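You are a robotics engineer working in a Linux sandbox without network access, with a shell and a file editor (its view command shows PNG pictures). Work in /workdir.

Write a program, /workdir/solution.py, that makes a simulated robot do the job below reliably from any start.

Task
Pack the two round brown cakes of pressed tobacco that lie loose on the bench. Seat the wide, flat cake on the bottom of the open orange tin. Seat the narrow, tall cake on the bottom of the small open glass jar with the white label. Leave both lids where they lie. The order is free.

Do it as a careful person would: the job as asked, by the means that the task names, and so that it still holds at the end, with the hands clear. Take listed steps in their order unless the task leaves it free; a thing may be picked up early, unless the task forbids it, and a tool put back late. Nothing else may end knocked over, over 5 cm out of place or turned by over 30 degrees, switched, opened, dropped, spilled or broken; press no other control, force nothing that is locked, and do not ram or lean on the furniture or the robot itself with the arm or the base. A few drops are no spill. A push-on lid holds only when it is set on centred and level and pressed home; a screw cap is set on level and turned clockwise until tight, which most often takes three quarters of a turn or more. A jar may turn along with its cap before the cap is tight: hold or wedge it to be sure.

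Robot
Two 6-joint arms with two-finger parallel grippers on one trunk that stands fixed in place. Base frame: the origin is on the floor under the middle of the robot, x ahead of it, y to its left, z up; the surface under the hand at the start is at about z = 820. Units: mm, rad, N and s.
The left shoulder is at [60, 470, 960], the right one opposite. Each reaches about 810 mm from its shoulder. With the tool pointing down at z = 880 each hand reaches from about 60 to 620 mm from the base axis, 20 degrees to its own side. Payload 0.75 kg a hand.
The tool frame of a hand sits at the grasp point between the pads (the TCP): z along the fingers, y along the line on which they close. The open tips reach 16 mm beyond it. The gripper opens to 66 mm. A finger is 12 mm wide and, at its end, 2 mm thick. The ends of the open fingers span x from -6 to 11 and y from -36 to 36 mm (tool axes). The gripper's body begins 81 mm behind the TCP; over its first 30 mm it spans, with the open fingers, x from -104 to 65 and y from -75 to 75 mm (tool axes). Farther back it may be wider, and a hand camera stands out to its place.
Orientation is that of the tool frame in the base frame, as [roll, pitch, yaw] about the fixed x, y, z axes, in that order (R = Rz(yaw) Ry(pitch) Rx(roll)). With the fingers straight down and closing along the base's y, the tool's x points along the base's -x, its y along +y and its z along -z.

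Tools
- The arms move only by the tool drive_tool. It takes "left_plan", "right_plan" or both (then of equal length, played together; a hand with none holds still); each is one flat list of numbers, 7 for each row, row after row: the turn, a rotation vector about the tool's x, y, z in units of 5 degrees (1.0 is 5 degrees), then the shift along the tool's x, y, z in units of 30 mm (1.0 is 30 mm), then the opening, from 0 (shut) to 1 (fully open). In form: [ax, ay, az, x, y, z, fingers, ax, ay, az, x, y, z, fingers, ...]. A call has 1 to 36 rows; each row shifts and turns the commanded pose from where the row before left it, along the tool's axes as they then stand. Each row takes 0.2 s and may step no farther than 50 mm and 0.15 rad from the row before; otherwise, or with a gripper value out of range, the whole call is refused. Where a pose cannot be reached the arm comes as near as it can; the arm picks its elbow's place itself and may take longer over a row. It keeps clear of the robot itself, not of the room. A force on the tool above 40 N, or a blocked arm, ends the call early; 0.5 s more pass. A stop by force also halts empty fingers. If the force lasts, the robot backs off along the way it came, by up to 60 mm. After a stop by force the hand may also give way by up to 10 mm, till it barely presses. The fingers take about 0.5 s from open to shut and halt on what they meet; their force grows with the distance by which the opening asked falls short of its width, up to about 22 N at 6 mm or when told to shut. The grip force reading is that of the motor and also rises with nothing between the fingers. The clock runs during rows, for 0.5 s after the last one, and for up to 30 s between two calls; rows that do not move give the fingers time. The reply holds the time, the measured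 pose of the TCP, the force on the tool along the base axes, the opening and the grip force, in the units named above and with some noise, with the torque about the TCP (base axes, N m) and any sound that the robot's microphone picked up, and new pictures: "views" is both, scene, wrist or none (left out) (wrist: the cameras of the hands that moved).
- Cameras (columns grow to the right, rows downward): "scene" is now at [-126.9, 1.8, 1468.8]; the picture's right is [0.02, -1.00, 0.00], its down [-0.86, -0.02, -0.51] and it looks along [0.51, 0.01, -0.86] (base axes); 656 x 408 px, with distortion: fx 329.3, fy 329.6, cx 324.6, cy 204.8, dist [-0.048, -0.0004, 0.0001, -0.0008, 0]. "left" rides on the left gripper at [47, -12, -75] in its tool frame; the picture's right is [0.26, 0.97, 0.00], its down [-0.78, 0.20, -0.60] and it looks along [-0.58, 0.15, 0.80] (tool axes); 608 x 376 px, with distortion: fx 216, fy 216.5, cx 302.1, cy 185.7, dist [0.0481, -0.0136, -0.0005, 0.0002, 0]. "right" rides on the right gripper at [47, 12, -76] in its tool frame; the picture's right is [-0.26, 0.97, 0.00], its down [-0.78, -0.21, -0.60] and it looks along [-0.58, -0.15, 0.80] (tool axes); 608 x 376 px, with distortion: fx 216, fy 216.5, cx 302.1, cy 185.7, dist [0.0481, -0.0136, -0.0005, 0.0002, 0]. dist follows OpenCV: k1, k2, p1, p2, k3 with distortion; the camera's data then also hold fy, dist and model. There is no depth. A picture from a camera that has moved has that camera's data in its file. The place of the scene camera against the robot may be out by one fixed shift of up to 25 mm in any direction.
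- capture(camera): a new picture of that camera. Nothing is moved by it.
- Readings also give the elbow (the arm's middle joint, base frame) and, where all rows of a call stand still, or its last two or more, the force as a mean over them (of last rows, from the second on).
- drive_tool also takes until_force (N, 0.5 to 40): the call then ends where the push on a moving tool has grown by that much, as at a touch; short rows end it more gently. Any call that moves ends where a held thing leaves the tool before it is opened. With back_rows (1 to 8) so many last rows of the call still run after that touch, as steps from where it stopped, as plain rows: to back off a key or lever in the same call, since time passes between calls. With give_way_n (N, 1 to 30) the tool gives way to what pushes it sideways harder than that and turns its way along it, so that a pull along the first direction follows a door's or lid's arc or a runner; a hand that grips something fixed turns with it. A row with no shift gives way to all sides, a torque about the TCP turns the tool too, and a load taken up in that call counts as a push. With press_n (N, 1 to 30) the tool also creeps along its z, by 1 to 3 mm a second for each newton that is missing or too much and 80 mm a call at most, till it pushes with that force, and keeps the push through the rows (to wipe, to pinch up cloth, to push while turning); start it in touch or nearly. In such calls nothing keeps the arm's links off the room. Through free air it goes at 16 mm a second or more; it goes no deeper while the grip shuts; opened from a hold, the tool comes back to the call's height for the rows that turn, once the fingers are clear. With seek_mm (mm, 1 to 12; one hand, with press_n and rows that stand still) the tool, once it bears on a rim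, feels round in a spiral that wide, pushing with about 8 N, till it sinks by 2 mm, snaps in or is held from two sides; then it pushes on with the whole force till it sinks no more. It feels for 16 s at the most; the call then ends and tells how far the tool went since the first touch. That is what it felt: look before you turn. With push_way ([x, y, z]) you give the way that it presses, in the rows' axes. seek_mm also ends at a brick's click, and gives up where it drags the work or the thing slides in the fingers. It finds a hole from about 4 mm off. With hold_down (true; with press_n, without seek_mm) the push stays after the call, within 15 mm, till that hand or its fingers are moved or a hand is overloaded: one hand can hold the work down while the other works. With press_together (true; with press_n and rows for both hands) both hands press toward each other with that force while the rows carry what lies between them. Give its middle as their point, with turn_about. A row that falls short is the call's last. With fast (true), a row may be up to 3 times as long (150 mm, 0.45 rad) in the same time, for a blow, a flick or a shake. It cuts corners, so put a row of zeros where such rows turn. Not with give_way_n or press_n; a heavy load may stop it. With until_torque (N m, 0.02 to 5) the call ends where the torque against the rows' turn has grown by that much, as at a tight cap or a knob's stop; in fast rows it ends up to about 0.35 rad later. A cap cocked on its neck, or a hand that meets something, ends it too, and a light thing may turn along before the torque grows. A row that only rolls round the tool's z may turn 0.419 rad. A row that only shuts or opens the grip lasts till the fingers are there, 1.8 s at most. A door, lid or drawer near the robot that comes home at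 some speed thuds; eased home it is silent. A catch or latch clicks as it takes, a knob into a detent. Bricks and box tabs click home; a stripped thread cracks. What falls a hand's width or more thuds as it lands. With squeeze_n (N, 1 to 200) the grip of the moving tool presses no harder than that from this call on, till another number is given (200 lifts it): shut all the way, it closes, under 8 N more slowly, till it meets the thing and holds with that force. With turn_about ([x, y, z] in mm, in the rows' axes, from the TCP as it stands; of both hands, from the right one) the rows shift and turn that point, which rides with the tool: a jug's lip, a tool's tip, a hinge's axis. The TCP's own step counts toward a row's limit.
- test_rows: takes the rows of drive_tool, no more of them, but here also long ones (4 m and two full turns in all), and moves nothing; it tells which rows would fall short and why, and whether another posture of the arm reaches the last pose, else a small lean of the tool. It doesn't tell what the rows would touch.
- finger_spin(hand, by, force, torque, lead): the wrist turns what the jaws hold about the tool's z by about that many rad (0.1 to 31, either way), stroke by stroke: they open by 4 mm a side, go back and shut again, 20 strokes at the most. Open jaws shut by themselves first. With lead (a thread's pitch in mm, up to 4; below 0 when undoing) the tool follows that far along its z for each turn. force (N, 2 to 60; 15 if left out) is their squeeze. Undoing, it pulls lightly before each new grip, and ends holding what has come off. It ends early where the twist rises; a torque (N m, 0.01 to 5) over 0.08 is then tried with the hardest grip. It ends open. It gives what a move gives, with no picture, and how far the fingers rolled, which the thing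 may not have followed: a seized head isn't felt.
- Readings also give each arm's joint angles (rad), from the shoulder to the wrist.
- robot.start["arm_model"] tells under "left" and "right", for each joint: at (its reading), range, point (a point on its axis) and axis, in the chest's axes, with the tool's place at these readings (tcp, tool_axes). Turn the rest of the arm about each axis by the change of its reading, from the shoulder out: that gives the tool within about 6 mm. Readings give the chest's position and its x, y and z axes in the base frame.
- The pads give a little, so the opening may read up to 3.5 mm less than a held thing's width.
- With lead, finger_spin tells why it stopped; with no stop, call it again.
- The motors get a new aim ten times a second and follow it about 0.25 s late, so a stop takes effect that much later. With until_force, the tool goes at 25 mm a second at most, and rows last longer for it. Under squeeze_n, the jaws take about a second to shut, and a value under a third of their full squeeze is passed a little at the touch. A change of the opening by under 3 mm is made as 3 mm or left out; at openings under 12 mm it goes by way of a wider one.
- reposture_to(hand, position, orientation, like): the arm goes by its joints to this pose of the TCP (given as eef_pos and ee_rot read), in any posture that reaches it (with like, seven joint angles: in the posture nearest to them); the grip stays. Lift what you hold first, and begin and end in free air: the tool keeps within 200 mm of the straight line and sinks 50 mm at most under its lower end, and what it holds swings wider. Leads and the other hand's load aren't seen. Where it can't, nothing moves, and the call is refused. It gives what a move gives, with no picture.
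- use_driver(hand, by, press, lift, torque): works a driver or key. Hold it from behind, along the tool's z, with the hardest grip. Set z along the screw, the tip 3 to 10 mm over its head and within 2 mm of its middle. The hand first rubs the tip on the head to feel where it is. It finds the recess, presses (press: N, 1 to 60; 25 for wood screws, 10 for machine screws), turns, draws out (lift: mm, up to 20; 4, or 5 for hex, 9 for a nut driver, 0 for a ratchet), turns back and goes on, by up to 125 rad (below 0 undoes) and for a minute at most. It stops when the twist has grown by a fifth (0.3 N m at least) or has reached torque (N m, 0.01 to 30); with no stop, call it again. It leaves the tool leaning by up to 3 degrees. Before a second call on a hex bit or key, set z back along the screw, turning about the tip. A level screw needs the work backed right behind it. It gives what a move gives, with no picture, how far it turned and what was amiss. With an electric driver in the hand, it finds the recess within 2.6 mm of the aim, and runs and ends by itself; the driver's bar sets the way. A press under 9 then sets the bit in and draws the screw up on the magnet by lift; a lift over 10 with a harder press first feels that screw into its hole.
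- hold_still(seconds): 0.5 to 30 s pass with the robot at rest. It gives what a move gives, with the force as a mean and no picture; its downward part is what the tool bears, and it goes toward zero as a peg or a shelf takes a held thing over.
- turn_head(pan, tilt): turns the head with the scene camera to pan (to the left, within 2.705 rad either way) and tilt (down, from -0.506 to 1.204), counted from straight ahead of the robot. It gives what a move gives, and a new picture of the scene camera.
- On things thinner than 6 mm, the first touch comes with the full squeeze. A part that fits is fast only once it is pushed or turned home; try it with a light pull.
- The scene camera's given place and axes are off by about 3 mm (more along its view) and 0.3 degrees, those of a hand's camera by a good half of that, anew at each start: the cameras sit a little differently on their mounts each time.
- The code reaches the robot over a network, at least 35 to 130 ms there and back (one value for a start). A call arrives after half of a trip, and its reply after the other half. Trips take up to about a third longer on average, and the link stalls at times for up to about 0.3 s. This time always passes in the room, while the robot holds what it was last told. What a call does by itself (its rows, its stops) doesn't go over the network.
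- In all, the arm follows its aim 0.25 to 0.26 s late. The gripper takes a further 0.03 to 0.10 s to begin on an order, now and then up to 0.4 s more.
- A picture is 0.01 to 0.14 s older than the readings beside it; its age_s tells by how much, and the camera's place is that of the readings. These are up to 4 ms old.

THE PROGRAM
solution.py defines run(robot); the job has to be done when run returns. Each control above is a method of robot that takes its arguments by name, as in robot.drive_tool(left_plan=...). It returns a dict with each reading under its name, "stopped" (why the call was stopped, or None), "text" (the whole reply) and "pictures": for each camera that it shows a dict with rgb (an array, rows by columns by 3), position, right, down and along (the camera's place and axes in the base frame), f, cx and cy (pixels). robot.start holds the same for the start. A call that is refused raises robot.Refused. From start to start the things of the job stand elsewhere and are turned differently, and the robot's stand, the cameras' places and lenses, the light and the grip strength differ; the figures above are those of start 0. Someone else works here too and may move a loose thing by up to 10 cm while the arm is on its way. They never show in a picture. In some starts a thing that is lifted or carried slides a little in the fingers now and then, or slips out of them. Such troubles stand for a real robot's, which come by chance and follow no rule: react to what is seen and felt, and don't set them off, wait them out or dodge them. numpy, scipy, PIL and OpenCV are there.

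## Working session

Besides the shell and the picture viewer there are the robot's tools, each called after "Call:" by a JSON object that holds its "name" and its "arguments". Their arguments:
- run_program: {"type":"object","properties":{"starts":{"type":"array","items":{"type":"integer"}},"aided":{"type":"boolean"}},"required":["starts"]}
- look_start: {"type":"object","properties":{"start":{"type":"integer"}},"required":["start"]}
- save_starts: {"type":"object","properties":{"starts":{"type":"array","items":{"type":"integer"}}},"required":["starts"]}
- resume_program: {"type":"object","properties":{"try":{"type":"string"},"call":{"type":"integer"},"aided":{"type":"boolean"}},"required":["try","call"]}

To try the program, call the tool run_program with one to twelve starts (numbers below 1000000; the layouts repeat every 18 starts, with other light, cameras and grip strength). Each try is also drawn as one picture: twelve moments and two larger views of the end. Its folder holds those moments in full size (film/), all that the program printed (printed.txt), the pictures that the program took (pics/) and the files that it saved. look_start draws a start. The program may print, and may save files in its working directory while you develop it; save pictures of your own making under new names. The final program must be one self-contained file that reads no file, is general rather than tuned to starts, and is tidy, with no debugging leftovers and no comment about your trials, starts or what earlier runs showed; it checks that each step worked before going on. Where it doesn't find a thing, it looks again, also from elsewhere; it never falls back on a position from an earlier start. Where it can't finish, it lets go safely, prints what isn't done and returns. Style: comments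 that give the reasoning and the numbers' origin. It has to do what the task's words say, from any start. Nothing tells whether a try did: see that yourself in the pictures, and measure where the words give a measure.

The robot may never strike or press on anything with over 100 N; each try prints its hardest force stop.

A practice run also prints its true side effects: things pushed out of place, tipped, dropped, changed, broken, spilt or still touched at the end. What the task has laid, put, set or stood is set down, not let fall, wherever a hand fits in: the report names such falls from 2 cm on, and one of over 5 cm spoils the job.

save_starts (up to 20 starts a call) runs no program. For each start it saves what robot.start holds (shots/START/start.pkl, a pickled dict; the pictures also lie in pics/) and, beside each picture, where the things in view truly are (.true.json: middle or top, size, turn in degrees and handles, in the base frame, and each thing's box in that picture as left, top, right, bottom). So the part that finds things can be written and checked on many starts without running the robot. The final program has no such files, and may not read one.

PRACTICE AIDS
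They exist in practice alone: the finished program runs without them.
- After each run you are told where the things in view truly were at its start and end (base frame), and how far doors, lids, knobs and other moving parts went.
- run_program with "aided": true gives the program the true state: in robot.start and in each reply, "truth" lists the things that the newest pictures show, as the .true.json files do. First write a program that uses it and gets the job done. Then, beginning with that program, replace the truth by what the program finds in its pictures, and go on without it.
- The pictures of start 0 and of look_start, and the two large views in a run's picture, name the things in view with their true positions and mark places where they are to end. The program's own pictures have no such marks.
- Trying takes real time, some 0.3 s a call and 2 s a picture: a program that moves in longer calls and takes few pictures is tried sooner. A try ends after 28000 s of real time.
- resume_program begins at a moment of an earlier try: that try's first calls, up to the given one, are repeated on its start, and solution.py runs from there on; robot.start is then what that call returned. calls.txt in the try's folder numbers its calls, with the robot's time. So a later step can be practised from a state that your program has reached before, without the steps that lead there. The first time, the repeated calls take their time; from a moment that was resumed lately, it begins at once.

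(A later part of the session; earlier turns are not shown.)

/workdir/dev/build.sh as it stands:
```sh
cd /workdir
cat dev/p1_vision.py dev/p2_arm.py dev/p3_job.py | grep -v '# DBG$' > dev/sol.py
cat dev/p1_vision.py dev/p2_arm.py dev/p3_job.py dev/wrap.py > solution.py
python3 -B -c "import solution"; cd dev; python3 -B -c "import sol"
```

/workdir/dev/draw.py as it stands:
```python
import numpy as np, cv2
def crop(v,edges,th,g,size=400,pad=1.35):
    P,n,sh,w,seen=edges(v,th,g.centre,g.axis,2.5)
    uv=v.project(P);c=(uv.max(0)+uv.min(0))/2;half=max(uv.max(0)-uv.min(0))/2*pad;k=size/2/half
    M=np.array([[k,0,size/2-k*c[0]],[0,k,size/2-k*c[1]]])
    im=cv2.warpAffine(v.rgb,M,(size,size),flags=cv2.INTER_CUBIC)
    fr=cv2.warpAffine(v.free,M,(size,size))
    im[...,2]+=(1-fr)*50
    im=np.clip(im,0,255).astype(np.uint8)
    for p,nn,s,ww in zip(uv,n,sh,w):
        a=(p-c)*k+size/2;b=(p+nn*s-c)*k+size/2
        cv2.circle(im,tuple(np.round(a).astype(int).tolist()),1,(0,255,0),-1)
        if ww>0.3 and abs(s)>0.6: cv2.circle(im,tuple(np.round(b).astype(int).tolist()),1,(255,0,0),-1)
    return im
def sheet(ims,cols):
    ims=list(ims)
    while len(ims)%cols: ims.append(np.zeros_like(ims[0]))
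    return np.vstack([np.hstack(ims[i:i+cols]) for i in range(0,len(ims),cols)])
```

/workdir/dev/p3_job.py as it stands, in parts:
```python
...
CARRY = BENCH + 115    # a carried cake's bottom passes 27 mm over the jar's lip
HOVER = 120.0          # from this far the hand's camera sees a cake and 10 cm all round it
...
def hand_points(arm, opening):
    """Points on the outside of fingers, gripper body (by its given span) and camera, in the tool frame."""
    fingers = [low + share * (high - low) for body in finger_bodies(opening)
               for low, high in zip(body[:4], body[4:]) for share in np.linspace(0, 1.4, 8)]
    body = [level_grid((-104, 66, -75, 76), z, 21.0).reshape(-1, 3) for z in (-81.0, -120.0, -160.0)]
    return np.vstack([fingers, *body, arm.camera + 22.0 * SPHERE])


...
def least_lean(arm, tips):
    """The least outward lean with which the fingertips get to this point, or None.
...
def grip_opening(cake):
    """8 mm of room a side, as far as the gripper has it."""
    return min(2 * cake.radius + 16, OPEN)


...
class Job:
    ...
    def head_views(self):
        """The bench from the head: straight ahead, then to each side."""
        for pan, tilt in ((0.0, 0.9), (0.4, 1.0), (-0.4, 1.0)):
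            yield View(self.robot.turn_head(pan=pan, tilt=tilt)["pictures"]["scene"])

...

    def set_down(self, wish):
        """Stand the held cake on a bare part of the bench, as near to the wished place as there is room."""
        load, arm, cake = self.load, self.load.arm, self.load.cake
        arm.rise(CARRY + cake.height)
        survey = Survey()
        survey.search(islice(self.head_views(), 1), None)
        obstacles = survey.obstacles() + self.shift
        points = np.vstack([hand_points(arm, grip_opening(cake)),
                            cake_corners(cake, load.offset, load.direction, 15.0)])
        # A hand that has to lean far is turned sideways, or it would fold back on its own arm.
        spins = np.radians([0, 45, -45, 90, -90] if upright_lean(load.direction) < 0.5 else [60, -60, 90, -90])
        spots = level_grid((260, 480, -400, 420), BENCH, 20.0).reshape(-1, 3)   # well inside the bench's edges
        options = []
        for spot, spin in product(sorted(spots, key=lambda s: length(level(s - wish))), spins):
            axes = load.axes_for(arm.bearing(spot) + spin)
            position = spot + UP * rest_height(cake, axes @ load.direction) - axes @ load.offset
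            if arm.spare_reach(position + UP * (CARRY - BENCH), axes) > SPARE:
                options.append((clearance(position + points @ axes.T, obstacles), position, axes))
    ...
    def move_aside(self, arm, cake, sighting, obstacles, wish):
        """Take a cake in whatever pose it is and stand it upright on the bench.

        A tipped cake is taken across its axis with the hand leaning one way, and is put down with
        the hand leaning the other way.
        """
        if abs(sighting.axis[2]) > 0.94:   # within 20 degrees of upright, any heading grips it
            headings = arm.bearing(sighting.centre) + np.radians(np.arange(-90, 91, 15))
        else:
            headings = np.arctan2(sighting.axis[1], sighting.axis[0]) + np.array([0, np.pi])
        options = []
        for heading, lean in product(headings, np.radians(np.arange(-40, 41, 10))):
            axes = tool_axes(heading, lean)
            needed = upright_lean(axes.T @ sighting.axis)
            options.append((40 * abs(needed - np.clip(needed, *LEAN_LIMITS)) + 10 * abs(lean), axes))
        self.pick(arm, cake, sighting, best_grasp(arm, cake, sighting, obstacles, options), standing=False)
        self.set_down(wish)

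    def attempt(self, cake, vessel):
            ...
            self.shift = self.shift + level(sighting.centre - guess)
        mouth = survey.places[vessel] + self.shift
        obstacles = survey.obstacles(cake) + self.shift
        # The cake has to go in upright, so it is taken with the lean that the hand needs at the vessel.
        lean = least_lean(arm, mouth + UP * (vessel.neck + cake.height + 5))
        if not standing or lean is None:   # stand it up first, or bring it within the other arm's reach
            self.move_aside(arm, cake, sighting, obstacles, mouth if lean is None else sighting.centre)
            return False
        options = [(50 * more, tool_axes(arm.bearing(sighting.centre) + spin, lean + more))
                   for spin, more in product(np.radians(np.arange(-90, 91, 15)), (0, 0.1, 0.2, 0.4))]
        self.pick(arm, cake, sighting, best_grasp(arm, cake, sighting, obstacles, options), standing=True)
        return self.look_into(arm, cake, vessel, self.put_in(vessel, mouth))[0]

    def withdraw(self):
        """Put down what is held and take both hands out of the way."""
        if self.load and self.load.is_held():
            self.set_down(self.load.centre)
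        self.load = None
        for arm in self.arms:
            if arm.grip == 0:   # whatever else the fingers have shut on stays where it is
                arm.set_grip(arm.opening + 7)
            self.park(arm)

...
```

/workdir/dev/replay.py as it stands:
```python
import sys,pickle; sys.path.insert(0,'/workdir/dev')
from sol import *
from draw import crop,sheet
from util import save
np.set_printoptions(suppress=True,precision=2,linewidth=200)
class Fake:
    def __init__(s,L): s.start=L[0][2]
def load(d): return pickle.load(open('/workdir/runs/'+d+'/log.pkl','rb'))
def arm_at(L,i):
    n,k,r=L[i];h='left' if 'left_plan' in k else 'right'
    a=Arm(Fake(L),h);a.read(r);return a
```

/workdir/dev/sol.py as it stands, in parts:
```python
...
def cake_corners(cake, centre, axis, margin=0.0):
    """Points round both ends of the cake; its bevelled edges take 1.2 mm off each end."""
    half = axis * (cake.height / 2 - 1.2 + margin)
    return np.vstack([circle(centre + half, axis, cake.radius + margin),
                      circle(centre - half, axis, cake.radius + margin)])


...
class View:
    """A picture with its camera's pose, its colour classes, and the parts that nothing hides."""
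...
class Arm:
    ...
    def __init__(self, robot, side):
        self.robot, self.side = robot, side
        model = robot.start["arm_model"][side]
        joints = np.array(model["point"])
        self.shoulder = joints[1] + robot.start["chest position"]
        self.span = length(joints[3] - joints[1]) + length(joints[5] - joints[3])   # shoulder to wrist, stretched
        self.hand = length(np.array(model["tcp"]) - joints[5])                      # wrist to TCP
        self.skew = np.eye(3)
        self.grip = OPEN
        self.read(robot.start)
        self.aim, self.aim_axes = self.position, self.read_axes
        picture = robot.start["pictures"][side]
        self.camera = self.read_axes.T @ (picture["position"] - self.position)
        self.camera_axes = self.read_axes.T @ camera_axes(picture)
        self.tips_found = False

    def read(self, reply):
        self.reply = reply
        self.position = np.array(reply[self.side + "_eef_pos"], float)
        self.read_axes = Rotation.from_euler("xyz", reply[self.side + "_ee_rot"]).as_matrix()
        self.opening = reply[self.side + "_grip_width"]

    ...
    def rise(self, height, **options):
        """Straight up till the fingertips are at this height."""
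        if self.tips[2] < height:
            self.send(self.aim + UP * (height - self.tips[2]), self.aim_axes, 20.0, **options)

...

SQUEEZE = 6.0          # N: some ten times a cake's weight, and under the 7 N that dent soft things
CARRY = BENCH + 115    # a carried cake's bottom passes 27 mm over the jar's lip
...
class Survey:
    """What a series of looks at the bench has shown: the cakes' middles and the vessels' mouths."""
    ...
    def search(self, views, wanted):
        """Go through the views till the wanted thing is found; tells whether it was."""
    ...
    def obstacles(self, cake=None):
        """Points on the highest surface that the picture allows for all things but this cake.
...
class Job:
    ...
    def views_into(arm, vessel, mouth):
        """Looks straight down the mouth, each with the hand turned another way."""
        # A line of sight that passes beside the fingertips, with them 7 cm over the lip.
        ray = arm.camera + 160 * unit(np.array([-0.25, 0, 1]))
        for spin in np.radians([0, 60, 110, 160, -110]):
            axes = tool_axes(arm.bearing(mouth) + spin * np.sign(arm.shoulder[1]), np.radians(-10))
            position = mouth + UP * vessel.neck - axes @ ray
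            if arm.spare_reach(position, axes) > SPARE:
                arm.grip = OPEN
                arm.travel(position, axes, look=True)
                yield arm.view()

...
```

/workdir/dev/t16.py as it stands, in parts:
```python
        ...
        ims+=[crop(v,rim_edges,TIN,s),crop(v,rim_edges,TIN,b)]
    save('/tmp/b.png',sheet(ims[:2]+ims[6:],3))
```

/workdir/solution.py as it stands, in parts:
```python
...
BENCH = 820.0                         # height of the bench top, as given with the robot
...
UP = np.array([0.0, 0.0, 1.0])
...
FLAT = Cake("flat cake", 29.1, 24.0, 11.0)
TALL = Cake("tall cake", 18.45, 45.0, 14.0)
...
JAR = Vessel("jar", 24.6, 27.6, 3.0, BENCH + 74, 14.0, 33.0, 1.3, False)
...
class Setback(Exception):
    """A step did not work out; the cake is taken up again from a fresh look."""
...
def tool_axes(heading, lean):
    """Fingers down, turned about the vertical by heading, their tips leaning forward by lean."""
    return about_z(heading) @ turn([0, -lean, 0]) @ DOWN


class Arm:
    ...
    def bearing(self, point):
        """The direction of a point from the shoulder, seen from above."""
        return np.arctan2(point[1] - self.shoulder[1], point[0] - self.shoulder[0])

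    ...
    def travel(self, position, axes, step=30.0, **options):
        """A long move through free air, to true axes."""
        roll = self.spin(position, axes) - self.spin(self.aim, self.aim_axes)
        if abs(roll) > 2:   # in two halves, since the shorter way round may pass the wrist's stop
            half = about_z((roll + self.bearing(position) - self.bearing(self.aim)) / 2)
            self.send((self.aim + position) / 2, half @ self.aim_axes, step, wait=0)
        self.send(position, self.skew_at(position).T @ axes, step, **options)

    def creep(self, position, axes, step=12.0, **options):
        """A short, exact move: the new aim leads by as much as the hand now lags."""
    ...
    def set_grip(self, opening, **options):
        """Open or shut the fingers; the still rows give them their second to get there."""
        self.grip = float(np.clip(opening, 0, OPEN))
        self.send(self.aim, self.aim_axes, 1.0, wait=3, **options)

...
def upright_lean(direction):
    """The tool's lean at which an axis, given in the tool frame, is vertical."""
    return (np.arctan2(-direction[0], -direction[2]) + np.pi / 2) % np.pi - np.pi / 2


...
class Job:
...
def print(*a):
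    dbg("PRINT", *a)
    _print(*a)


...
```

```bash
cd /workdir; cat > dev/mischief2.py <<'EOF'


_pick, _put_in = Job.pick, Job.put_in
_done = set()


def _edge_pick(self, arm, cake, sighting, axes, standing):
    if cake is not FLAT or "edge" in _done:
        return _pick(self, arm, cake, sighting, axes, standing)
    spot = sighting.centre * [1, 1, 0] + UP * BENCH
    heading = arm.bearing(spot) + np.radians(HEADING)
    _pick(self, arm, cake, sighting, tool_axes(heading, np.radians(-35)), standing)
    _done.add("edge")
    load = self.load
    axes = tool_axes(heading, upright_lean(load.direction) + np.pi / 2)
    position = spot + UP * cake.radius - axes @ load.offset
    arm.travel(position + UP * 130, axes, step=20.0)
    arm.travel(position + UP * 35, axes, step=20.0)
    for gap in (15, 4, -2):
        arm.creep(position + UP * gap, axes, step=6.0, look=True)
    arm.set_grip(66, look=True)
    self.load = None
    arm.travel(arm.aim - axes[:, 2] * 60 + UP * 15, axes, step=15.0, look=True)
    raise Setback("test: stood on edge")


def _wrong_place(self, vessel, guess):
    if vessel not in _done:
        _done.add(vessel)
        guess = guess + ([-50, 50, 0] if vessel is JAR else [0, -70, 0])
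        print("test: wrong place")
    return _put_in(self, vessel, guess)


Job.pick, Job.put_in = _edge_pick, _wrong_place
HEADING = -70
EOF
sh dev/build.sh; cat dev/mischief2.py >> solution.py; python3 -B -c "import solution"
```

```text
(no output)
```

Call:
{"name": "run_program", "arguments": {"starts": [125,126], "aided": true}}

```text
start 125: the program ran to its end; ended at 233 s after 123 calls; force stops 0; side effects: none; picture: runs/019_start125/film.png
truly, at the start (base frame, mm): pressed tobacco cake middle [274.0, -166.0, 832.0], turned -56.0 degrees; tin open top [374.0, -44.0, 824.0], turned 138.0 degrees; pressed tobacco cake middle [292.0, 162.0, 842.0], turned 14.0 degrees; jar top [338.0, 265.0, 824.0], turned 81.0 degrees; tobacco tin middle [374.0, -44.0, 861.0], turned 138.0 degrees; sample jar middle [338.0, 265.0, 864.0], turned 81.0 degrees; second flip-top pack lid middle [560.0, 241.0, 915.0], turned to -0.0 degrees (shut 0.0, open 130.0); tobacco pouch middle [554.0, -100.0, 826.0]; cigarette middle [520.0, 121.0, 828.0], turned -89.0 degrees; lid middle [420.0, 371.0, 827.0], turned -90.0 degrees; flip-top pack middle [560.0, 241.0, 860.0], turned -98.0 degrees; cigarette middle [543.0, 121.0, 828.0], turned -88.0 degrees; pouch sealer timer dial middle [618.0, -150.0, 845.0], turned to 0.0 degrees (shut 0.0, open 120.0); lid middle [550.0, -280.0, 827.0], turned -90.0 degrees; flip-top pack lid middle [580.0, 324.0, 904.0], turned to 115.0 degrees (shut 0.0, open 130.0); cigarette tray middle [555.0, 121.0, 829.0], turned -90.0 degrees
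truly, at the end (base frame, mm): pressed tobacco cake middle [368.0, -43.0, 836.0], turned 151.0 degrees; tin open top [373.0, -49.0, 824.0], turned 138.0 degrees; pressed tobacco cake middle [338.0, 264.0, 846.0], turned 39.0 degrees; jar top [339.0, 263.0, 824.0], turned 81.0 degrees; sample jar middle [339.0, 263.0, 864.0], turned 81.0 degrees; lid middle [420.0, 371.0, 827.0], turned -90.0 degrees; second flip-top pack lid middle [560.0, 241.0, 915.0], turned to -0.0 degrees (shut 0.0, open 130.0); flip-top pack lid middle [580.0, 324.0, 904.0], turned to 115.0 degrees (shut 0.0, open 130.0); flip-top pack middle [550.0, 321.0, 860.0], turned -85.0 degrees; flip-top pack middle [560.0, 241.0, 860.0], turned -98.0 degrees; tobacco tin middle [373.0, -49.0, 861.0], turned 138.0 degrees; lid middle [550.0, -280.0, 827.0], turned -90.0 degrees; cigarette pack middle [555.0, 421.0, 831.0], turned -87.0 degrees; cigarette middle [520.0, 121.0, 828.0], turned -89.0 degrees; cigarette middle [543.0, 121.0, 828.0], turned -88.0 degrees; cigarette tray middle [555.0, 121.0, 829.0], turned -90.0 degrees
truly, parts that move: second flip-top pack lid turns from 0 (shut) to 130 (open) degrees: -0 at the start, -0 to -0 on the way, -0 at the end; pouch sealer timer dial turns from 0 (shut) to 120 (open) degrees: 0 at the start, 0 to 0 on the way, 0 at the end; flip-top pack lid turns from 0 (shut) to 130 (open) degrees: 115 at the start, 115 to 115 on the way, 115 at the end; stationery drawer slides from 0 (shut) to 348 (open) mm: 0 at the start, 0 to 0 on the way, 0 at the end; pouch drawer slides from 0 (shut) to 348 (open) mm: 0 at the start, 0 to 0 on the way, 0 at the end; film wrapper power switch turns from 0 (shut) to 90 (open) degrees: 0 at the start, 0 to 0 on the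 way, 0 at the end
test: stood on edge
something is in the fingers' way to the flat cake
test: wrong place
the tin is not seen where it was
the tall cake is no longer where it was
test: wrong place
the jar is not seen where it was
Both cakes are seated.

start 126: the program ran to its end; ended at 168 s after 92 calls; force stops 0; side effects: none; picture: runs/019_start126/film.png
truly, at the start (base frame, mm): pressed tobacco cake middle [345.0, -285.0, 832.0], turned 77.0 degrees; tin open top [386.0, -156.0, 824.0], turned 45.0 degrees; pressed tobacco cake middle [249.0, 201.0, 842.0], turned -89.0 degrees; jar top [366.0, 165.0, 824.0], turned 41.0 degrees; tobacco tin middle [386.0, -156.0, 861.0], turned 45.0 degrees; sample jar middle [366.0, 165.0, 864.0], turned 41.0 degrees; second flip-top pack lid middle [490.0, 200.0, 915.0], turned to -0.0 degrees (shut 0.0, open 130.0); cigarette middle [450.0, 80.0, 828.0], turned -89.0 degrees; lid middle [550.0, -280.0, 827.0], turned -90.0 degrees; cigarette middle [473.0, 80.0, 828.0], turned -88.0 degrees; flip-top pack middle [490.0, 200.0, 860.0], turned -98.0 degrees; cigarette tray middle [485.0, 80.0, 829.0], turned -90.0 degrees; tobacco pouch middle [554.0, -100.0, 826.0]; cigarette middle [496.0, 80.0, 828.0], turned -91.0 degrees; flip-top pack lid middle [510.0, 283.0, 904.0], turned to 115.0 degrees (shut 0.0, open 130.0); pouch sealer timer dial middle [618.0, -150.0, 845.0], turned to 0.0 degrees (shut 0.0, open 120.0)
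truly, at the end (base frame, mm): pressed tobacco cake middle [389.0, -158.0, 836.0], turned 62.0 degrees; pressed tobacco cake middle [366.0, 165.0, 846.0], turned -93.0 degrees; jar top [366.0, 165.0, 824.0], turned 41.0 degrees; lid middle [350.0, 330.0, 827.0], turned -90.0 degrees; second flip-top pack lid middle [490.0, 200.0, 915.0], turned to -0.0 degrees (shut 0.0, open 130.0); flip-top pack lid middle [510.0, 283.0, 904.0], turned to 115.0 degrees (shut 0.0, open 130.0); sample jar middle [366.0, 165.0, 864.0], turned 41.0 degrees; tobacco tin middle [386.0, -156.0, 861.0], turned 45.0 degrees; flip-top pack middle [480.0, 280.0, 860.0], turned -85.0 degrees; flip-top pack middle [490.0, 200.0, 860.0], turned -98.0 degrees; cigarette pack middle [485.0, 380.0, 831.0], turned -87.0 degrees; cigarette pack middle [485.0, 465.0, 831.0], turned -94.0 degrees; lid middle [550.0, -280.0, 827.0], turned -90.0 degrees; cigarette middle [450.0, 80.0, 828.0], turned -89.0 degrees; cigarette middle [473.0, 80.0, 828.0], turned -88.0 degrees; cigarette tray middle [485.0, 80.0, 829.0], turned -90.0 degrees
truly, parts that move: second flip-top pack lid turns from 0 (shut) to 130 (open) degrees: -0 at the start, -0 to -0 on the way, -0 at the end; flip-top pack lid turns from 0 (shut) to 130 (open) degrees: 115 at the start, 115 to 115 on the way, 115 at the end; pouch sealer timer dial turns from 0 (shut) to 120 (open) degrees: 0 at the start, 0 to 0 on the way, 0 at the end; stationery drawer slides from 0 (shut) to 348 (open) mm: 0 at the start, 0 to 0 on the way, 0 at the end; bench scale tare button slides from 0 (shut) to 2 (open) mm: -0 at the start, -0 to -0 on the way, -0 at the end; pouch drawer slides from 0 (shut) to 348 (open) mm: 0 at the start, 0 to 0 on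 the way, 0 at the end
the flat cake is no longer where it was
test: stood on edge
test: wrong place
the tin is not seen where it was
test: wrong place
the jar is not seen where it was
Both cakes are seated.
```

```bash
cd /workdir; grep -v "held\|mouth\|survey" runs/019_start125/notes.txt | sed -n 8,62p | cut -c1-190
```

```text
  9 near [ 0.49  0.66 -0.7 ] [-2.61  0.78] 0.83
 18 PRINT test: stood on edge
 22 hover [(0.86, 'flat cake', array([6.14, 0.1 , 5.9 ]), array([ 1.  , -0.03,  0.08]))]
 22 grasp [(5, np.float64(-29.999999999999993), np.float64(122.12314212758318))]
 24 near [ -2.93  -4.07 -79.63] [56.94 -4.  ] 0.99
 25 near [  4.5    0.17 -60.79] [56.95 -3.85] 0.99
 26 near [  5.27  -0.46 -39.98] [57.09 -3.91] 0.91
 27 near [  2.1    0.82 -25.96] [57.18 -3.57] 0.83
 28 near [  1.36  -0.18 -15.03] [57.21 -2.91] 0.70
 29 near [-3.76  0.3   3.63] [56.58 -4.35] 0.77
 33 set down 9.34 [339.57  41.   849.11] 55.00 -60.08
 45 hover [(0.92, 'flat cake', array([11.73,  2.51, -0.11]), array([-0.04,  0.04,  1.  ]))]
 45 grasp [(-4, np.float64(11.729577951308233), np.float64(0.0007385611197590684))]
 46 near [ -1.98   2.11 -84.29] [-0.03 -0.16] 0.94
 47 near [ -7.1    1.25 -64.14] [-0.99 -3.51] 0.93
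 48 near [  2.67  -0.43 -33.94] [-0.11 -0.43] 0.91
 49 near [  1.43  -0.29 -27.77] [0.23 0.02] 0.90
 50 near [ -1.98   0.19 -20.41] [0.07 0.13] 0.86
 51 near [ -3.27   0.4  -18.61] [ 0.16 -0.08] 0.88
 52 near [ -3.36   0.13 -18.32] [-0.33  0.29] 0.86
 53 PRINT something is in the fingers' way to the flat cake
 57 hover [(0.92, 'flat cake', array([ 1.1 , -7.82, -1.17]), array([-0.02,  0.03,  1.  ]))]
 57 grasp [(2, np.float64(8.72957795130823), np.float64(14.999982881759081))]
 58 near [-13.83   2.99 -80.81] [-0.33 -1.8 ] 0.98
 59 near [ 12.95   2.12 -37.86] [0.73 1.04] 0.95
 60 near [ -5.78  -1.5  -46.45] [-0.17 -1.07] 0.88
 61 near [ -2.85   1.13 -31.11] [0.34 0.35] 0.88
 62 near [  0.6   -0.79 -27.37] [1.04 0.56] 0.88
 63 near [  4.14   2.15 -10.76] [0.74 2.7 ] 0.87
 64 near [  7.86   1.74 -21.86] [1.31 1.78] 0.85
 65 near [ -2.46   1.69 -21.99] [0.66 1.42] 0.86
 66 near [ -3.19  -0.12 -22.19] [0.67 1.84] 0.82
 67 near [  2.11   0.22 -15.95] [0.57 1.64] 0.89
 68 near [ -2.08   2.01 -16.16] [0.63 1.67] 0.83
 69 near [  3.95   1.6  -25.04] [0.55 1.32] 0.91
 70 near [ -2.2   -0.85 -26.18] [-0.15  0.66] 0.84
 71 near [ -3.55   1.41 -21.36] [0.72 1.28] 0.83
 72 near [ -1.64   0.56 -21.31] [1.12 1.27] 0.82
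 73 near [  0.71   0.68 -21.41] [0.73 1.54] 0.91
 74 near [ -0.63  -0.19 -21.69] [0.86 1.46] 0.84
 75 near [ -2.11  -0.99 -16.41] [0.56 1.45] 0.85
 76 near [ 0.25  1.79 -1.13] [-0.15  1.68] 0.77
 78 PRINT test: wrong place
 80 PRINT the tin is not seen where it was
 83 over  33.07 41.01 [  3.63 -12.46] -2.98 False tilt [ 0.12 -0.12] TRUE miss [  2. -15.] gap 36.0 tilt 1
 84 over  16.82 24.88 [-3.12 -0.39] -4.46 False tilt [ 0.19 -0.02] TRUE miss [-4. -1.] gap 19.0 tilt 1
 85 over  8.74 20.12 [-2.14  0.91] -4.06 False tilt [ 0.01 -0.01] TRUE miss [-2.  0.] gap 12.0 tilt 0
 86 over  5.01 16.34 [1.68 0.88] -5.09 False tilt [-0.14 -0.25] TRUE miss [2. 0.] gap 9.0 tilt 1
 87 over in -2.28 9.02 [0.22 2.96] -8.30 False tilt [-0.37 -0.39] TRUE miss [0. 3.] gap 2.0 tilt 1
 88 over in -8.41 2.94 [-1.03 -0.3 ] -6.51 False tilt [-0.34  0.1 ] TRUE miss [-1.  0.] gap -4.0 tilt 1
 89 over in -11.66 -0.27 [-1.1  -1.12] -5.95 False tilt [0.09 0.28] TRUE miss [-1. -1.] gap -7.0 tilt 1
 90 released 64.40
 92 peer 0.83 [-7.13  3.81  0.03] TRUE miss [-5.  6.] gap -79.0 tilt 0
 95 tips [-0.28  1.37  0.64] 0.96
 95 hover [(0.9, 'tall cake', array([-16.79,   8.53,   2.21]), array([0.02, 0.06, 1.  ]))]
```

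View /workdir/runs/019_start125/film.png

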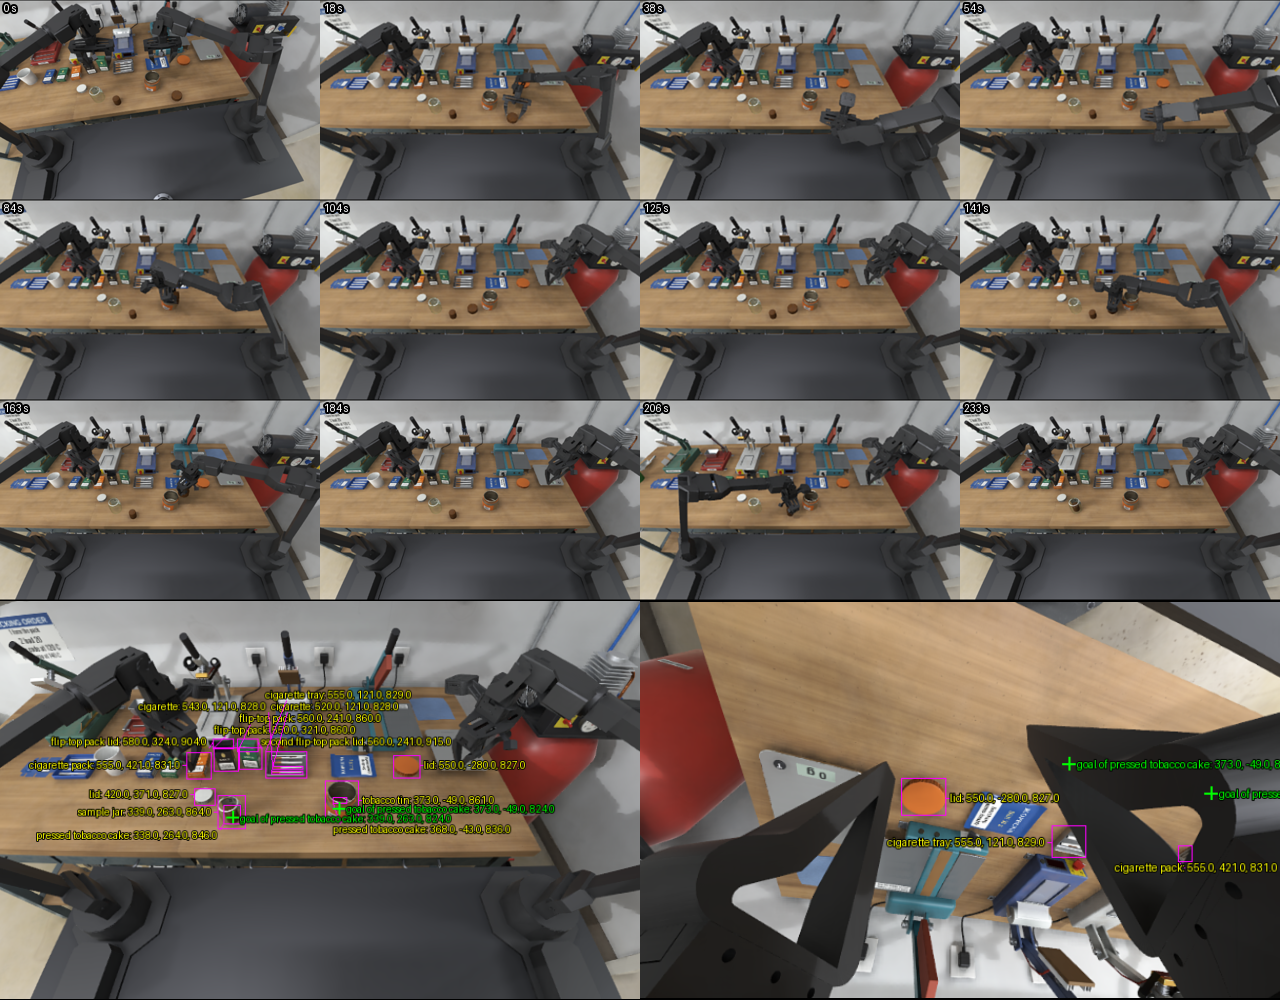

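```bash
cd /workdir/dev; cat > t18.py <<'EOF'
from replay import *
L=load(sys.argv[1]);i=int(sys.argv[2])
v=View(L[i][2]['pictures']['scene'])
s=Survey();s.search([v],None);o=s.obstacles()
im=np.zeros((82,212),np.uint8)
im[((600-o[:,0])/5).astype(int).clip(0,81),((540-o[:,1])/5).astype(int).clip(0,211)]=(o[:,2]-BENCH)*2+20
im=cv2.cvtColor(cv2.resize(im,None,fx=4,fy=4,interpolation=0),cv2.COLOR_GRAY2BGR)
for x in range(200,601,100): cv2.putText(im,str(x),(0,int((600-x)/5*4)+4),0,.4,(0,255,0),1)
for y in range(-500,501,100): cv2.putText(im,str(y),(int((540-y)/5*4)-10,325),0,.4,(0,255,0),1)
top=cv2.resize(L[i][2]['pictures']['scene']['rgb'][...,::-1],(848,527))[:360]
cv2.imwrite('/tmp/b.png',np.vstack([top,im]))
EOF
python3 t18.py 019_start125 33; grep -h "set down" ../runs/01[469]*/notes.txt
```

```text
 83 set down 20.55 [263.43 344.65 850.28] 62.77 -91.38
 27 set down 20.14 [ 278.92 -179.25  847.14] 0.00 89.79
 76 set down 22.59 [275.42 156.92 848.9 ] -40.00 -89.17
 33 set down 9.34 [339.57  41.   849.11] 55.00 -60.08
 38 set down 21.54 [ 357.09 -338.07  844.43] 46.38 -60.52
```

View /tmp/b.png

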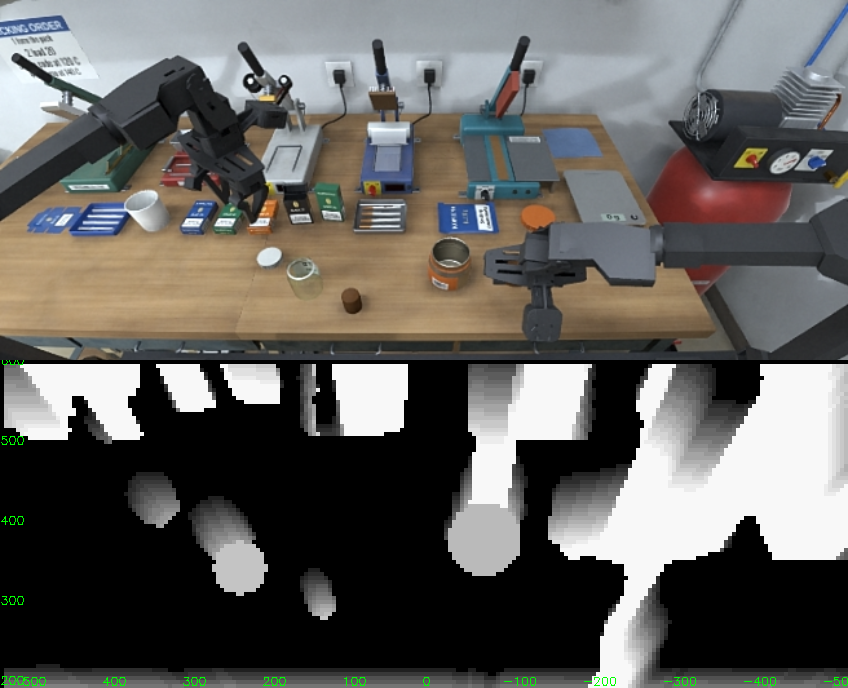

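```bash
cd /workdir; python3 - <<'EOF'
p='dev/p3_job.py'; s=open(p).read()
def rep(a,b):
    global s
    assert s.count(a)==1,(s.count(a),a)
    s=s.replace(a,b)
rep("""    def set_down(self, wish):""","""    def set_down(self, wish, obstacles):""")
rep("""        arm.rise(CARRY + cake.height)
        survey = Survey()
        survey.search(islice(self.head_views(), 1), None)
        obstacles = survey.obstacles() + self.shift
        points = np.vstack([hand_points(arm, grip_opening(cake)),
                            cake_corners(cake, load.offset, load.direction, 15.0)])
""","""        # 30 mm round the cake leave room for the fingers' wedges when it is taken up again.
        points = np.vstack([hand_points(arm, grip_opening(cake)),
                            cake_corners(cake, load.offset, load.direction, 30.0)])
""")
rep("""        self.set_down(wish)
""","""        self.set_down(wish, obstacles)
""")
rep("""            self.set_down(self.load.centre)
""","""            self.load.arm.rise(CARRY + self.load.cake.height)
            survey = Survey()
            survey.search(islice(self.head_views(), 1), None)
            self.set_down(self.load.centre, survey.obstacles() + self.shift)
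""")
rep("""        options = [(50 * more,""","""        lean = max(lean, least_lean(arm, guess + UP * HOVER / 2))
        options = [(50 * more,""")
open(p,'w').write(s)
EOF
sh dev/build.sh; sed -n 50,64p runs/007_start1/calls.txt | cut -c1-150; grep -v "held\|survey" runs/007_start1/notes.txt | sed -n '/^ 4[5-9]/,$p' | head -30 | cut -c1-170
```

```text
50 81.8 s drive_tool
51 83.3 s drive_tool
52 84.6 s drive_tool
53 85.7 s drive_tool
54 86.9 s drive_tool
55 88.8 s drive_tool
56 90.1 s drive_tool
57 91.4 s drive_tool
58 93.8 s drive_tool
59 94.8 s turn_head
60 96.6 s turn_head
61 98.4 s turn_head
62 100.6 s drive_tool
63 102.8 s drive_tool
64 104.2 s turn_head
 45 mouth [301.33 166.6  895.93] [0.12 0.05 0.06] 1.00 0.50
 45 above 5 [ 0.19  1.81 -2.97]
 46 mouth [301.26 166.62 895.46] [-0.07  0.01 -0.47] 1.00 0.51
 46 above 5 [-0.39  1.25 -2.82]
 47 mouth [301.25 166.62 895.86] [-0.   0.   0.4] 1.00 0.50
 47 above 5 [-0.57  0.95 -3.13]
 48 mouth [301.27 166.62 895.71] [ 0.02 -0.   -0.16] 1.00 0.51
 48 above 5 [-0.06  1.19 -2.64]
 49 mouth [301.42 166.48 895.82] [ 0.14 -0.14  0.12] 1.00 0.53
 49 above 5 [ 0.04 -0.32 -0.69]
 49 in 31.50 [ 0.04 -0.32] 4.18 [-5.8, 9.1, -7.5]
 50 mouth [300.97 166.32 896.71] [-0.45 -0.16  0.88] 0.80 0.57
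 50 in 24.90 [ 2.03 -3.01] -4.22 [3.2, -3.6, 6.6]
 51 mouth [304.54 160.89 894.05] [ 3.57 -5.44 -2.66] 1.00 0.10
 51 in 14.10 [-1.05 -0.32] -7.32 [3.0, -1.6, 8.1]
 52 mouth [304.1  162.64 894.1 ] [ 3.13 -3.69 -2.61] 1.00 0.18
 52 in 5.20 [0.74 0.05] -7.48 [0.0, -0.7, 9.3]
 53 mouth [304.45 162.36 895.19] [ 3.48 -3.97 -1.52] 0.95 0.21
 53 in 3.30 [ 1.16 -1.09] -10.76 [3.7, -3.8, 13.8]
 54 mouth [303.05 163.92 895.17] [ 2.07 -2.4  -1.54] 0.95 0.22
 54 in -0.00 [-0.21  0.19] -10.71 [0.4, 1.4, 9.9]
 55 released 44.00
 57 mouth [302.25 166.63 898.  ] [1.27 0.31 1.29] 0.93 1.00
 57 peer 0.00 [(0.65, 'tall cake', array([-4.5 ,  2.37, 57.72]), array([-0.01,  0.02,  1.  ]))]
 57 PRINT the tall cake is not seen on the bottom of the jar
 62 hover [(0.64, 'flat cake', array([-29.23, -44.22,  -6.71]), array([0.08, 0.07, 0.99]))]
 62 PRINT the tall cake is no longer where it was
 74 PRINT not found: tall cake
 85 PRINT not found: tall cake
 89 hover [(0.65, 'flat cake', array([-29.16, -44.31,  -6.24]), array([0.08, 0.07, 0.99]))]
```

```bash
cd /workdir; cat dev/rel.py | head -40; python3 - <<'EOF'
import pickle
L=pickle.load(open('/workdir/runs/009_start11/log.pkl','rb')) if __import__('os').path.exists('/workdir/runs/009_start11/log.pkl') else None
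if L: print(L[0][2].keys(), L[0][2]['pictures'].keys())
EOF
```

```text
import numpy as np
def show(tag, r):
    c=[t for t in r.get("truth", []) if t.get("size",[0])[0]==60 and 'cake' in t['name']]
    t=[t for t in r.get("truth", []) if t['name']=="tobacco tin"]
    print(tag, r.get("time_s"), r.get("right_eef_pos"), r.get("right_grip_width"), r.get("right_gripper_force"), [(x['centre'],x['yaw'],x['tilt']) for x in c+t])
def run(robot):
    def go(tag, rows, **k):
        r = robot.drive_tool(right_plan=rows, views="wrist", **k); show(tag, r); return r
    STEPS
```

```bash
cd /workdir; cat > dev/resume1.py <<'EOF'


_init = Job.__init__


def _resumed(self, robot):
    import pickle
    first = pickle.loads(bytes.fromhex(FIRST))
    now = dict(robot.start)
    robot.start = first
    _init(self, robot)
    for arm in self.arms:
        arm.read({k: v for k, v in now.items() if k != "pictures"})
        arm.aim, arm.aim_axes = arm.position, arm.read_axes
    self.brought = {FLAT, TALL}


Job.__init__ = _resumed
EOF
python3 - <<'EOF'
import pickle
L=pickle.load(open('/workdir/runs/007_start1/log.pkl','rb'))
s=dict(L[0][2]); s['pictures']={k:{a:b for a,b in v.items() if a!='rgb'} for k,v in s['pictures'].items()}
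import numpy as np
def plain(x):
    if isinstance(x,np.ndarray): return x.tolist()
    if isinstance(x,dict): return {k:plain(v) for k,v in x.items()}
    if isinstance(x,(list,tuple)): return [plain(v) for v in x]
    return x
open('/workdir/dev/resume1.py','a').write('FIRST = "%s"\n'%pickle.dumps(plain(s)).hex())
EOF
sh dev/build.sh; cat dev/resume1.py >> solution.py; python3 -B -c "import solution"
```

```text
(no output)
```

Call:
{"name": "resume_program", "arguments": {"try": "007_start1", "call": 57, "aided": true}}

```text
start 1: the program ran to its end; ended at 201 s after 54 calls; force stops 0; side effects: none; picture: runs/020_start1/film.png
truly, at the start (base frame, mm): pressed tobacco cake middle [363.0, -272.0, 832.0], turned -113.0 degrees; tin open top [439.0, -150.0, 824.0], turned 13.0 degrees; pressed tobacco cake middle [405.0, 218.0, 842.0], turned -116.0 degrees; jar top [299.0, 172.0, 824.0], turned 71.0 degrees; sample jar middle [299.0, 172.0, 864.0], turned 71.0 degrees; tobacco tin middle [439.0, -150.0, 861.0], turned 13.0 degrees; second flip-top pack lid middle [485.0, 200.0, 915.0], turned to -0.0 degrees (shut 0.0, open 130.0); cigarette middle [445.0, 80.0, 828.0], turned -89.0 degrees; flip-top pack middle [485.0, 200.0, 860.0], turned -98.0 degrees; cigarette middle [468.0, 80.0, 828.0], turned -88.0 degrees; flip-top pack lid middle [505.0, 283.0, 904.0], turned to 115.0 degrees (shut 0.0, open 130.0); cigarette tray middle [480.0, 80.0, 829.0], turned -90.0 degrees; cigarette middle [491.0, 80.0, 828.0], turned -91.0 degrees; flip-top pack middle [475.0, 280.0, 860.0], turned -85.0 degrees; lid middle [345.0, 330.0, 827.0], turned -90.0 degrees; lid middle [550.0, -280.0, 827.0], turned -90.0 degrees
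truly, at the end (base frame, mm): pressed tobacco cake middle [437.0, -152.0, 836.0], turned -110.0 degrees; tin open top [439.0, -150.0, 824.0], turned 13.0 degrees; pressed tobacco cake middle [301.0, 165.0, 846.0], turned -180.0 degrees; jar top [299.0, 171.0, 824.0], turned 71.0 degrees; sample jar middle [299.0, 171.0, 864.0], turned 71.0 degrees; lid middle [345.0, 330.0, 827.0], turned -90.0 degrees; second flip-top pack lid middle [485.0, 200.0, 915.0], turned to -0.0 degrees (shut 0.0, open 130.0); flip-top pack lid middle [505.0, 283.0, 904.0], turned to 115.0 degrees (shut 0.0, open 130.0); flip-top pack middle [475.0, 280.0, 860.0], turned -85.0 degrees; flip-top pack middle [485.0, 200.0, 860.0], turned -98.0 degrees; tobacco tin middle [439.0, -150.0, 861.0], turned 13.0 degrees; cigarette pack middle [480.0, 380.0, 831.0], turned -87.0 degrees; cigarette pack middle [480.0, 465.0, 831.0], turned -94.0 degrees; lid middle [550.0, -280.0, 827.0], turned -90.0 degrees; cigarette middle [445.0, 80.0, 828.0], turned -89.0 degrees; cigarette middle [468.0, 80.0, 828.0], turned -88.0 degrees
truly, parts that move: second flip-top pack lid turns from 0 (shut) to 130 (open) degrees: -0 at the start, -0 to -0 on the way, -0 at the end; flip-top pack lid turns from 0 (shut) to 130 (open) degrees: 115 at the start, 115 to 115 on the way, 115 at the end; pouch sealer timer dial turns from 0 (shut) to 120 (open) degrees: 0 at the start, 0 to 0 on the way, 0 at the end; stationery drawer slides from 0 (shut) to 348 (open) mm: 0 at the start, 0 to 0 on the way, 0 at the end; bench scale tare button slides from 0 (shut) to 2 (open) mm: -0 at the start, -0 to -0 on the way, -0 at the end; pouch drawer slides from 0 (shut) to 348 (open) mm: 0 at the start, 0 to 0 on the way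, 0 at the end
the tall cake is not where the head saw it
Both cakes are seated.
```

```bash
cd /workdir; grep -v "held\|mouth" runs/020_start1/notes.txt | cut -c1-200 | head -50
```

```text
  3 survey {'tin': [420.0, -156.0, 903.0], 'jar': [283.0, 164.0, 893.0], 'flat cake': [322.0, 182.0, 849.0]}
  4 peer 0.97 [-1.52 -1.72 -0.39] TRUE miss [-2. -2.] gap -79.0 tilt 0
  6 survey {'tin': [420.0, -155.0, 903.0], 'jar': [283.0, 164.0, 893.0], 'flat cake': [322.0, 182.0, 849.0]}
  7 peer 0.91 [-7.46  1.97 57.37] TRUE miss [-2.  1.] gap -20.5 tilt 15
  7 peer2 [(0.83, 'flat cake', array([  5.45,   0.33, -12.74]), array([-0.03, -0.03,  1.  ]))]
  7 peer2 [(0.83, 'tall cake', array([-7.09,  2.21, 57.61]), array([-0.03, -0.01,  1.  ]))]
  8 peer 0.59 [-5.08  3.59 50.25] TRUE miss [-2.  1.] gap -20.5 tilt 15
  8 peer2 [(0.68, 'flat cake', array([ 8.55, 10.25, -7.25]), array([-0.27,  0.11,  0.96]))]
  8 peer2 [(0.71, 'flat cake', array([ 6.24,  9.66, -5.03]), array([0.03, 0.04, 1.  ]))]
  9 tips [-1.58 -1.14 -1.09] 0.84
  9 hover [(0.74, 'tall cake', array([5.72, 4.11, 2.56]), array([-0.12,  0.01,  0.99]))]
  9 grasp [(17, np.float64(0.0), np.float64(0.1118107075000637))]
 10 near [ -4.61   3.34 -80.59] [-5.85  2.61] 1.00
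 11 near [ -0.08   3.51 -51.95] [-8.19  5.82] 0.96
 12 near [  0.66   1.58 -32.  ] [-10.83   7.08] 0.99
 13 near [ -0.82   0.34 -26.29] [-11.71   7.16] 0.98
 14 near [ -0.31   0.21 -18.43] [-12.26   6.77] 1.00
 15 near [-1.26  0.31 -2.36] [-13.08   7.51] 0.97
 16 near [0.23 0.5  0.36] [-13.83   8.56] 0.98
 18 set down 25.00 [299.44  54.38 861.8 ] -15.81 -44.60
 28 survey {'tin': [420.0, -156.0, 903.0], 'jar': [283.0, 163.0, 893.0], 'tall cake': [280.0, 58.0, 842.0]}
 29 peer 0.00 [0. 0. 0.] TRUE miss [  -2. -105.] gap -88.5 tilt 0
 29 peer2 [(0.91, 'tall cake', array([   3.89, -101.64,   -6.71]), array([-0.09,  0.02,  1.  ]))]
 29 peer2 []
 30 peer 0.00 [0. 0. 0.] TRUE miss [  -2. -105.] gap -88.5 tilt 0
 30 peer2 [(0.93, 'tall cake', array([   3.87, -101.67,   -9.85]), array([-0.07, -0.01,  1.  ]))]
 30 peer2 []
 31 hover [(0.9, 'tall cake', array([30.1 ,  2.96,  0.95]), array([-0.08, -0.01,  1.  ]))]
 31 PRINT the tall cake is not where the head saw it
 33 survey {'tin': [420.0, -155.0, 903.0], 'jar': [283.0, 163.0, 893.0], 'tall cake': [280.0, 58.0, 842.0]}
 34 peer 0.00 [0. 0. 0.] TRUE miss [  -2. -105.] gap -88.5 tilt 0
 34 peer2 [(0.91, 'tall cake', array([   3.92, -101.76,   -6.89]), array([-0.09,  0.01,  1.  ]))]
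 34 peer2 []
 35 peer 0.00 [0. 0. 0.] TRUE miss [  -2. -105.] gap -88.5 tilt 0
 35 peer2 [(0.93, 'tall cake', array([   3.95, -101.62,   -9.92]), array([-0.07, -0.01,  1.  ]))]
 35 peer2 []
 36 hover [(0.9, 'tall cake', array([30.19,  2.97,  1.19]), array([-0.08, -0.01,  1.  ]))]
 36 grasp [(25, np.float64(0.0), np.float64(-0.00010710080311659761))]
 37 near [ -4.88   2.77 -85.05] [-0.02  0.02] 1.00
 38 near [  0.52   1.76 -59.87] [-0.  0.] 1.00
 39 near [  0.94   0.36 -35.78] [ 0.2  -0.02] 1.00
 40 near [ -0.42   0.11 -19.08] [ 0.1  -0.21] 1.00
 41 near [0.33 0.07 1.71] [ 0.13 -0.4 ] 0.97
 44 over  14.94 40.98 [ 0.1  -5.39] 9.30 False tilt [ 0.94 -1.46] TRUE miss [ 0. -4.] gap 19.5 tilt 2
 45 over  13.83 39.91 [0.72 0.14] 8.41 False tilt [0.1  0.18] TRUE miss [0. 2.] gap 17.5 tilt 1
 46 over  7.91 34.08 [ 0.16 -0.58] 4.28 False tilt [-0.52  0.48] TRUE miss [-1.  1.] gap 11.5 tilt 1
 47 over in 1.47 27.59 [-0.24 -0.11] -2.73 False tilt [-0.68  0.87] TRUE miss [-1.  1.] gap 5.5 tilt 1
 48 over in -9.07 17.11 [-0.34 -0.26] -6.22 False tilt [0.05 0.13] TRUE miss [-1.  1.] gap -4.5 tilt 0
 49 over in -20.91 5.27 [0.11 0.07] -5.73 False tilt [0.05 0.14] TRUE miss [-1.  1.] gap -17.5 tilt 0
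 50 over in -26.55 -0.37 [1.48 0.76] -5.60 False tilt [-0.25  0.07] TRUE miss [1. 2.] gap -23.5 tilt 0
```

```bash
cd /workdir; python3 - <<'EOF'
p='dev/p3_job.py'; s=open(p).read()
def rep(a,b):
    global s
    assert s.count(a)==1,(s.count(a),a)
    s=s.replace(a,b)
rep("# N: some ten times a cake's weight, and under the 7 N that dent soft things","# N: ten times a cake's weight (0.6 N by its volume), under the 7 N that dent")
rep("with them 7 cm over the lip","with them 6 cm over the lip")
open(p,'w').write(s)
EOF
sh dev/build.sh; cp dev/sol.py solution.py; grep -n "dbg\|DBG\|open(\|pickle\|truth" solution.py; awk 'length>120' solution.py; md5sum solution.py; python3 - <<'EOF'
import ast,re
src=open('/workdir/solution.py').read(); t=ast.parse(src)
names=[n.name for n in ast.walk(t) if isinstance(n,(ast.FunctionDef,ast.ClassDef))]+[x.id for n in t.body if isinstance(n,ast.Assign) for x in n.targets]
print([n for n in names if len(re.findall(r'\b'+n+r'\b',src))<2])
EOF
```

```text
5c9cf224eb57be016bb8d51accd7ea14  solution.py
[]
```

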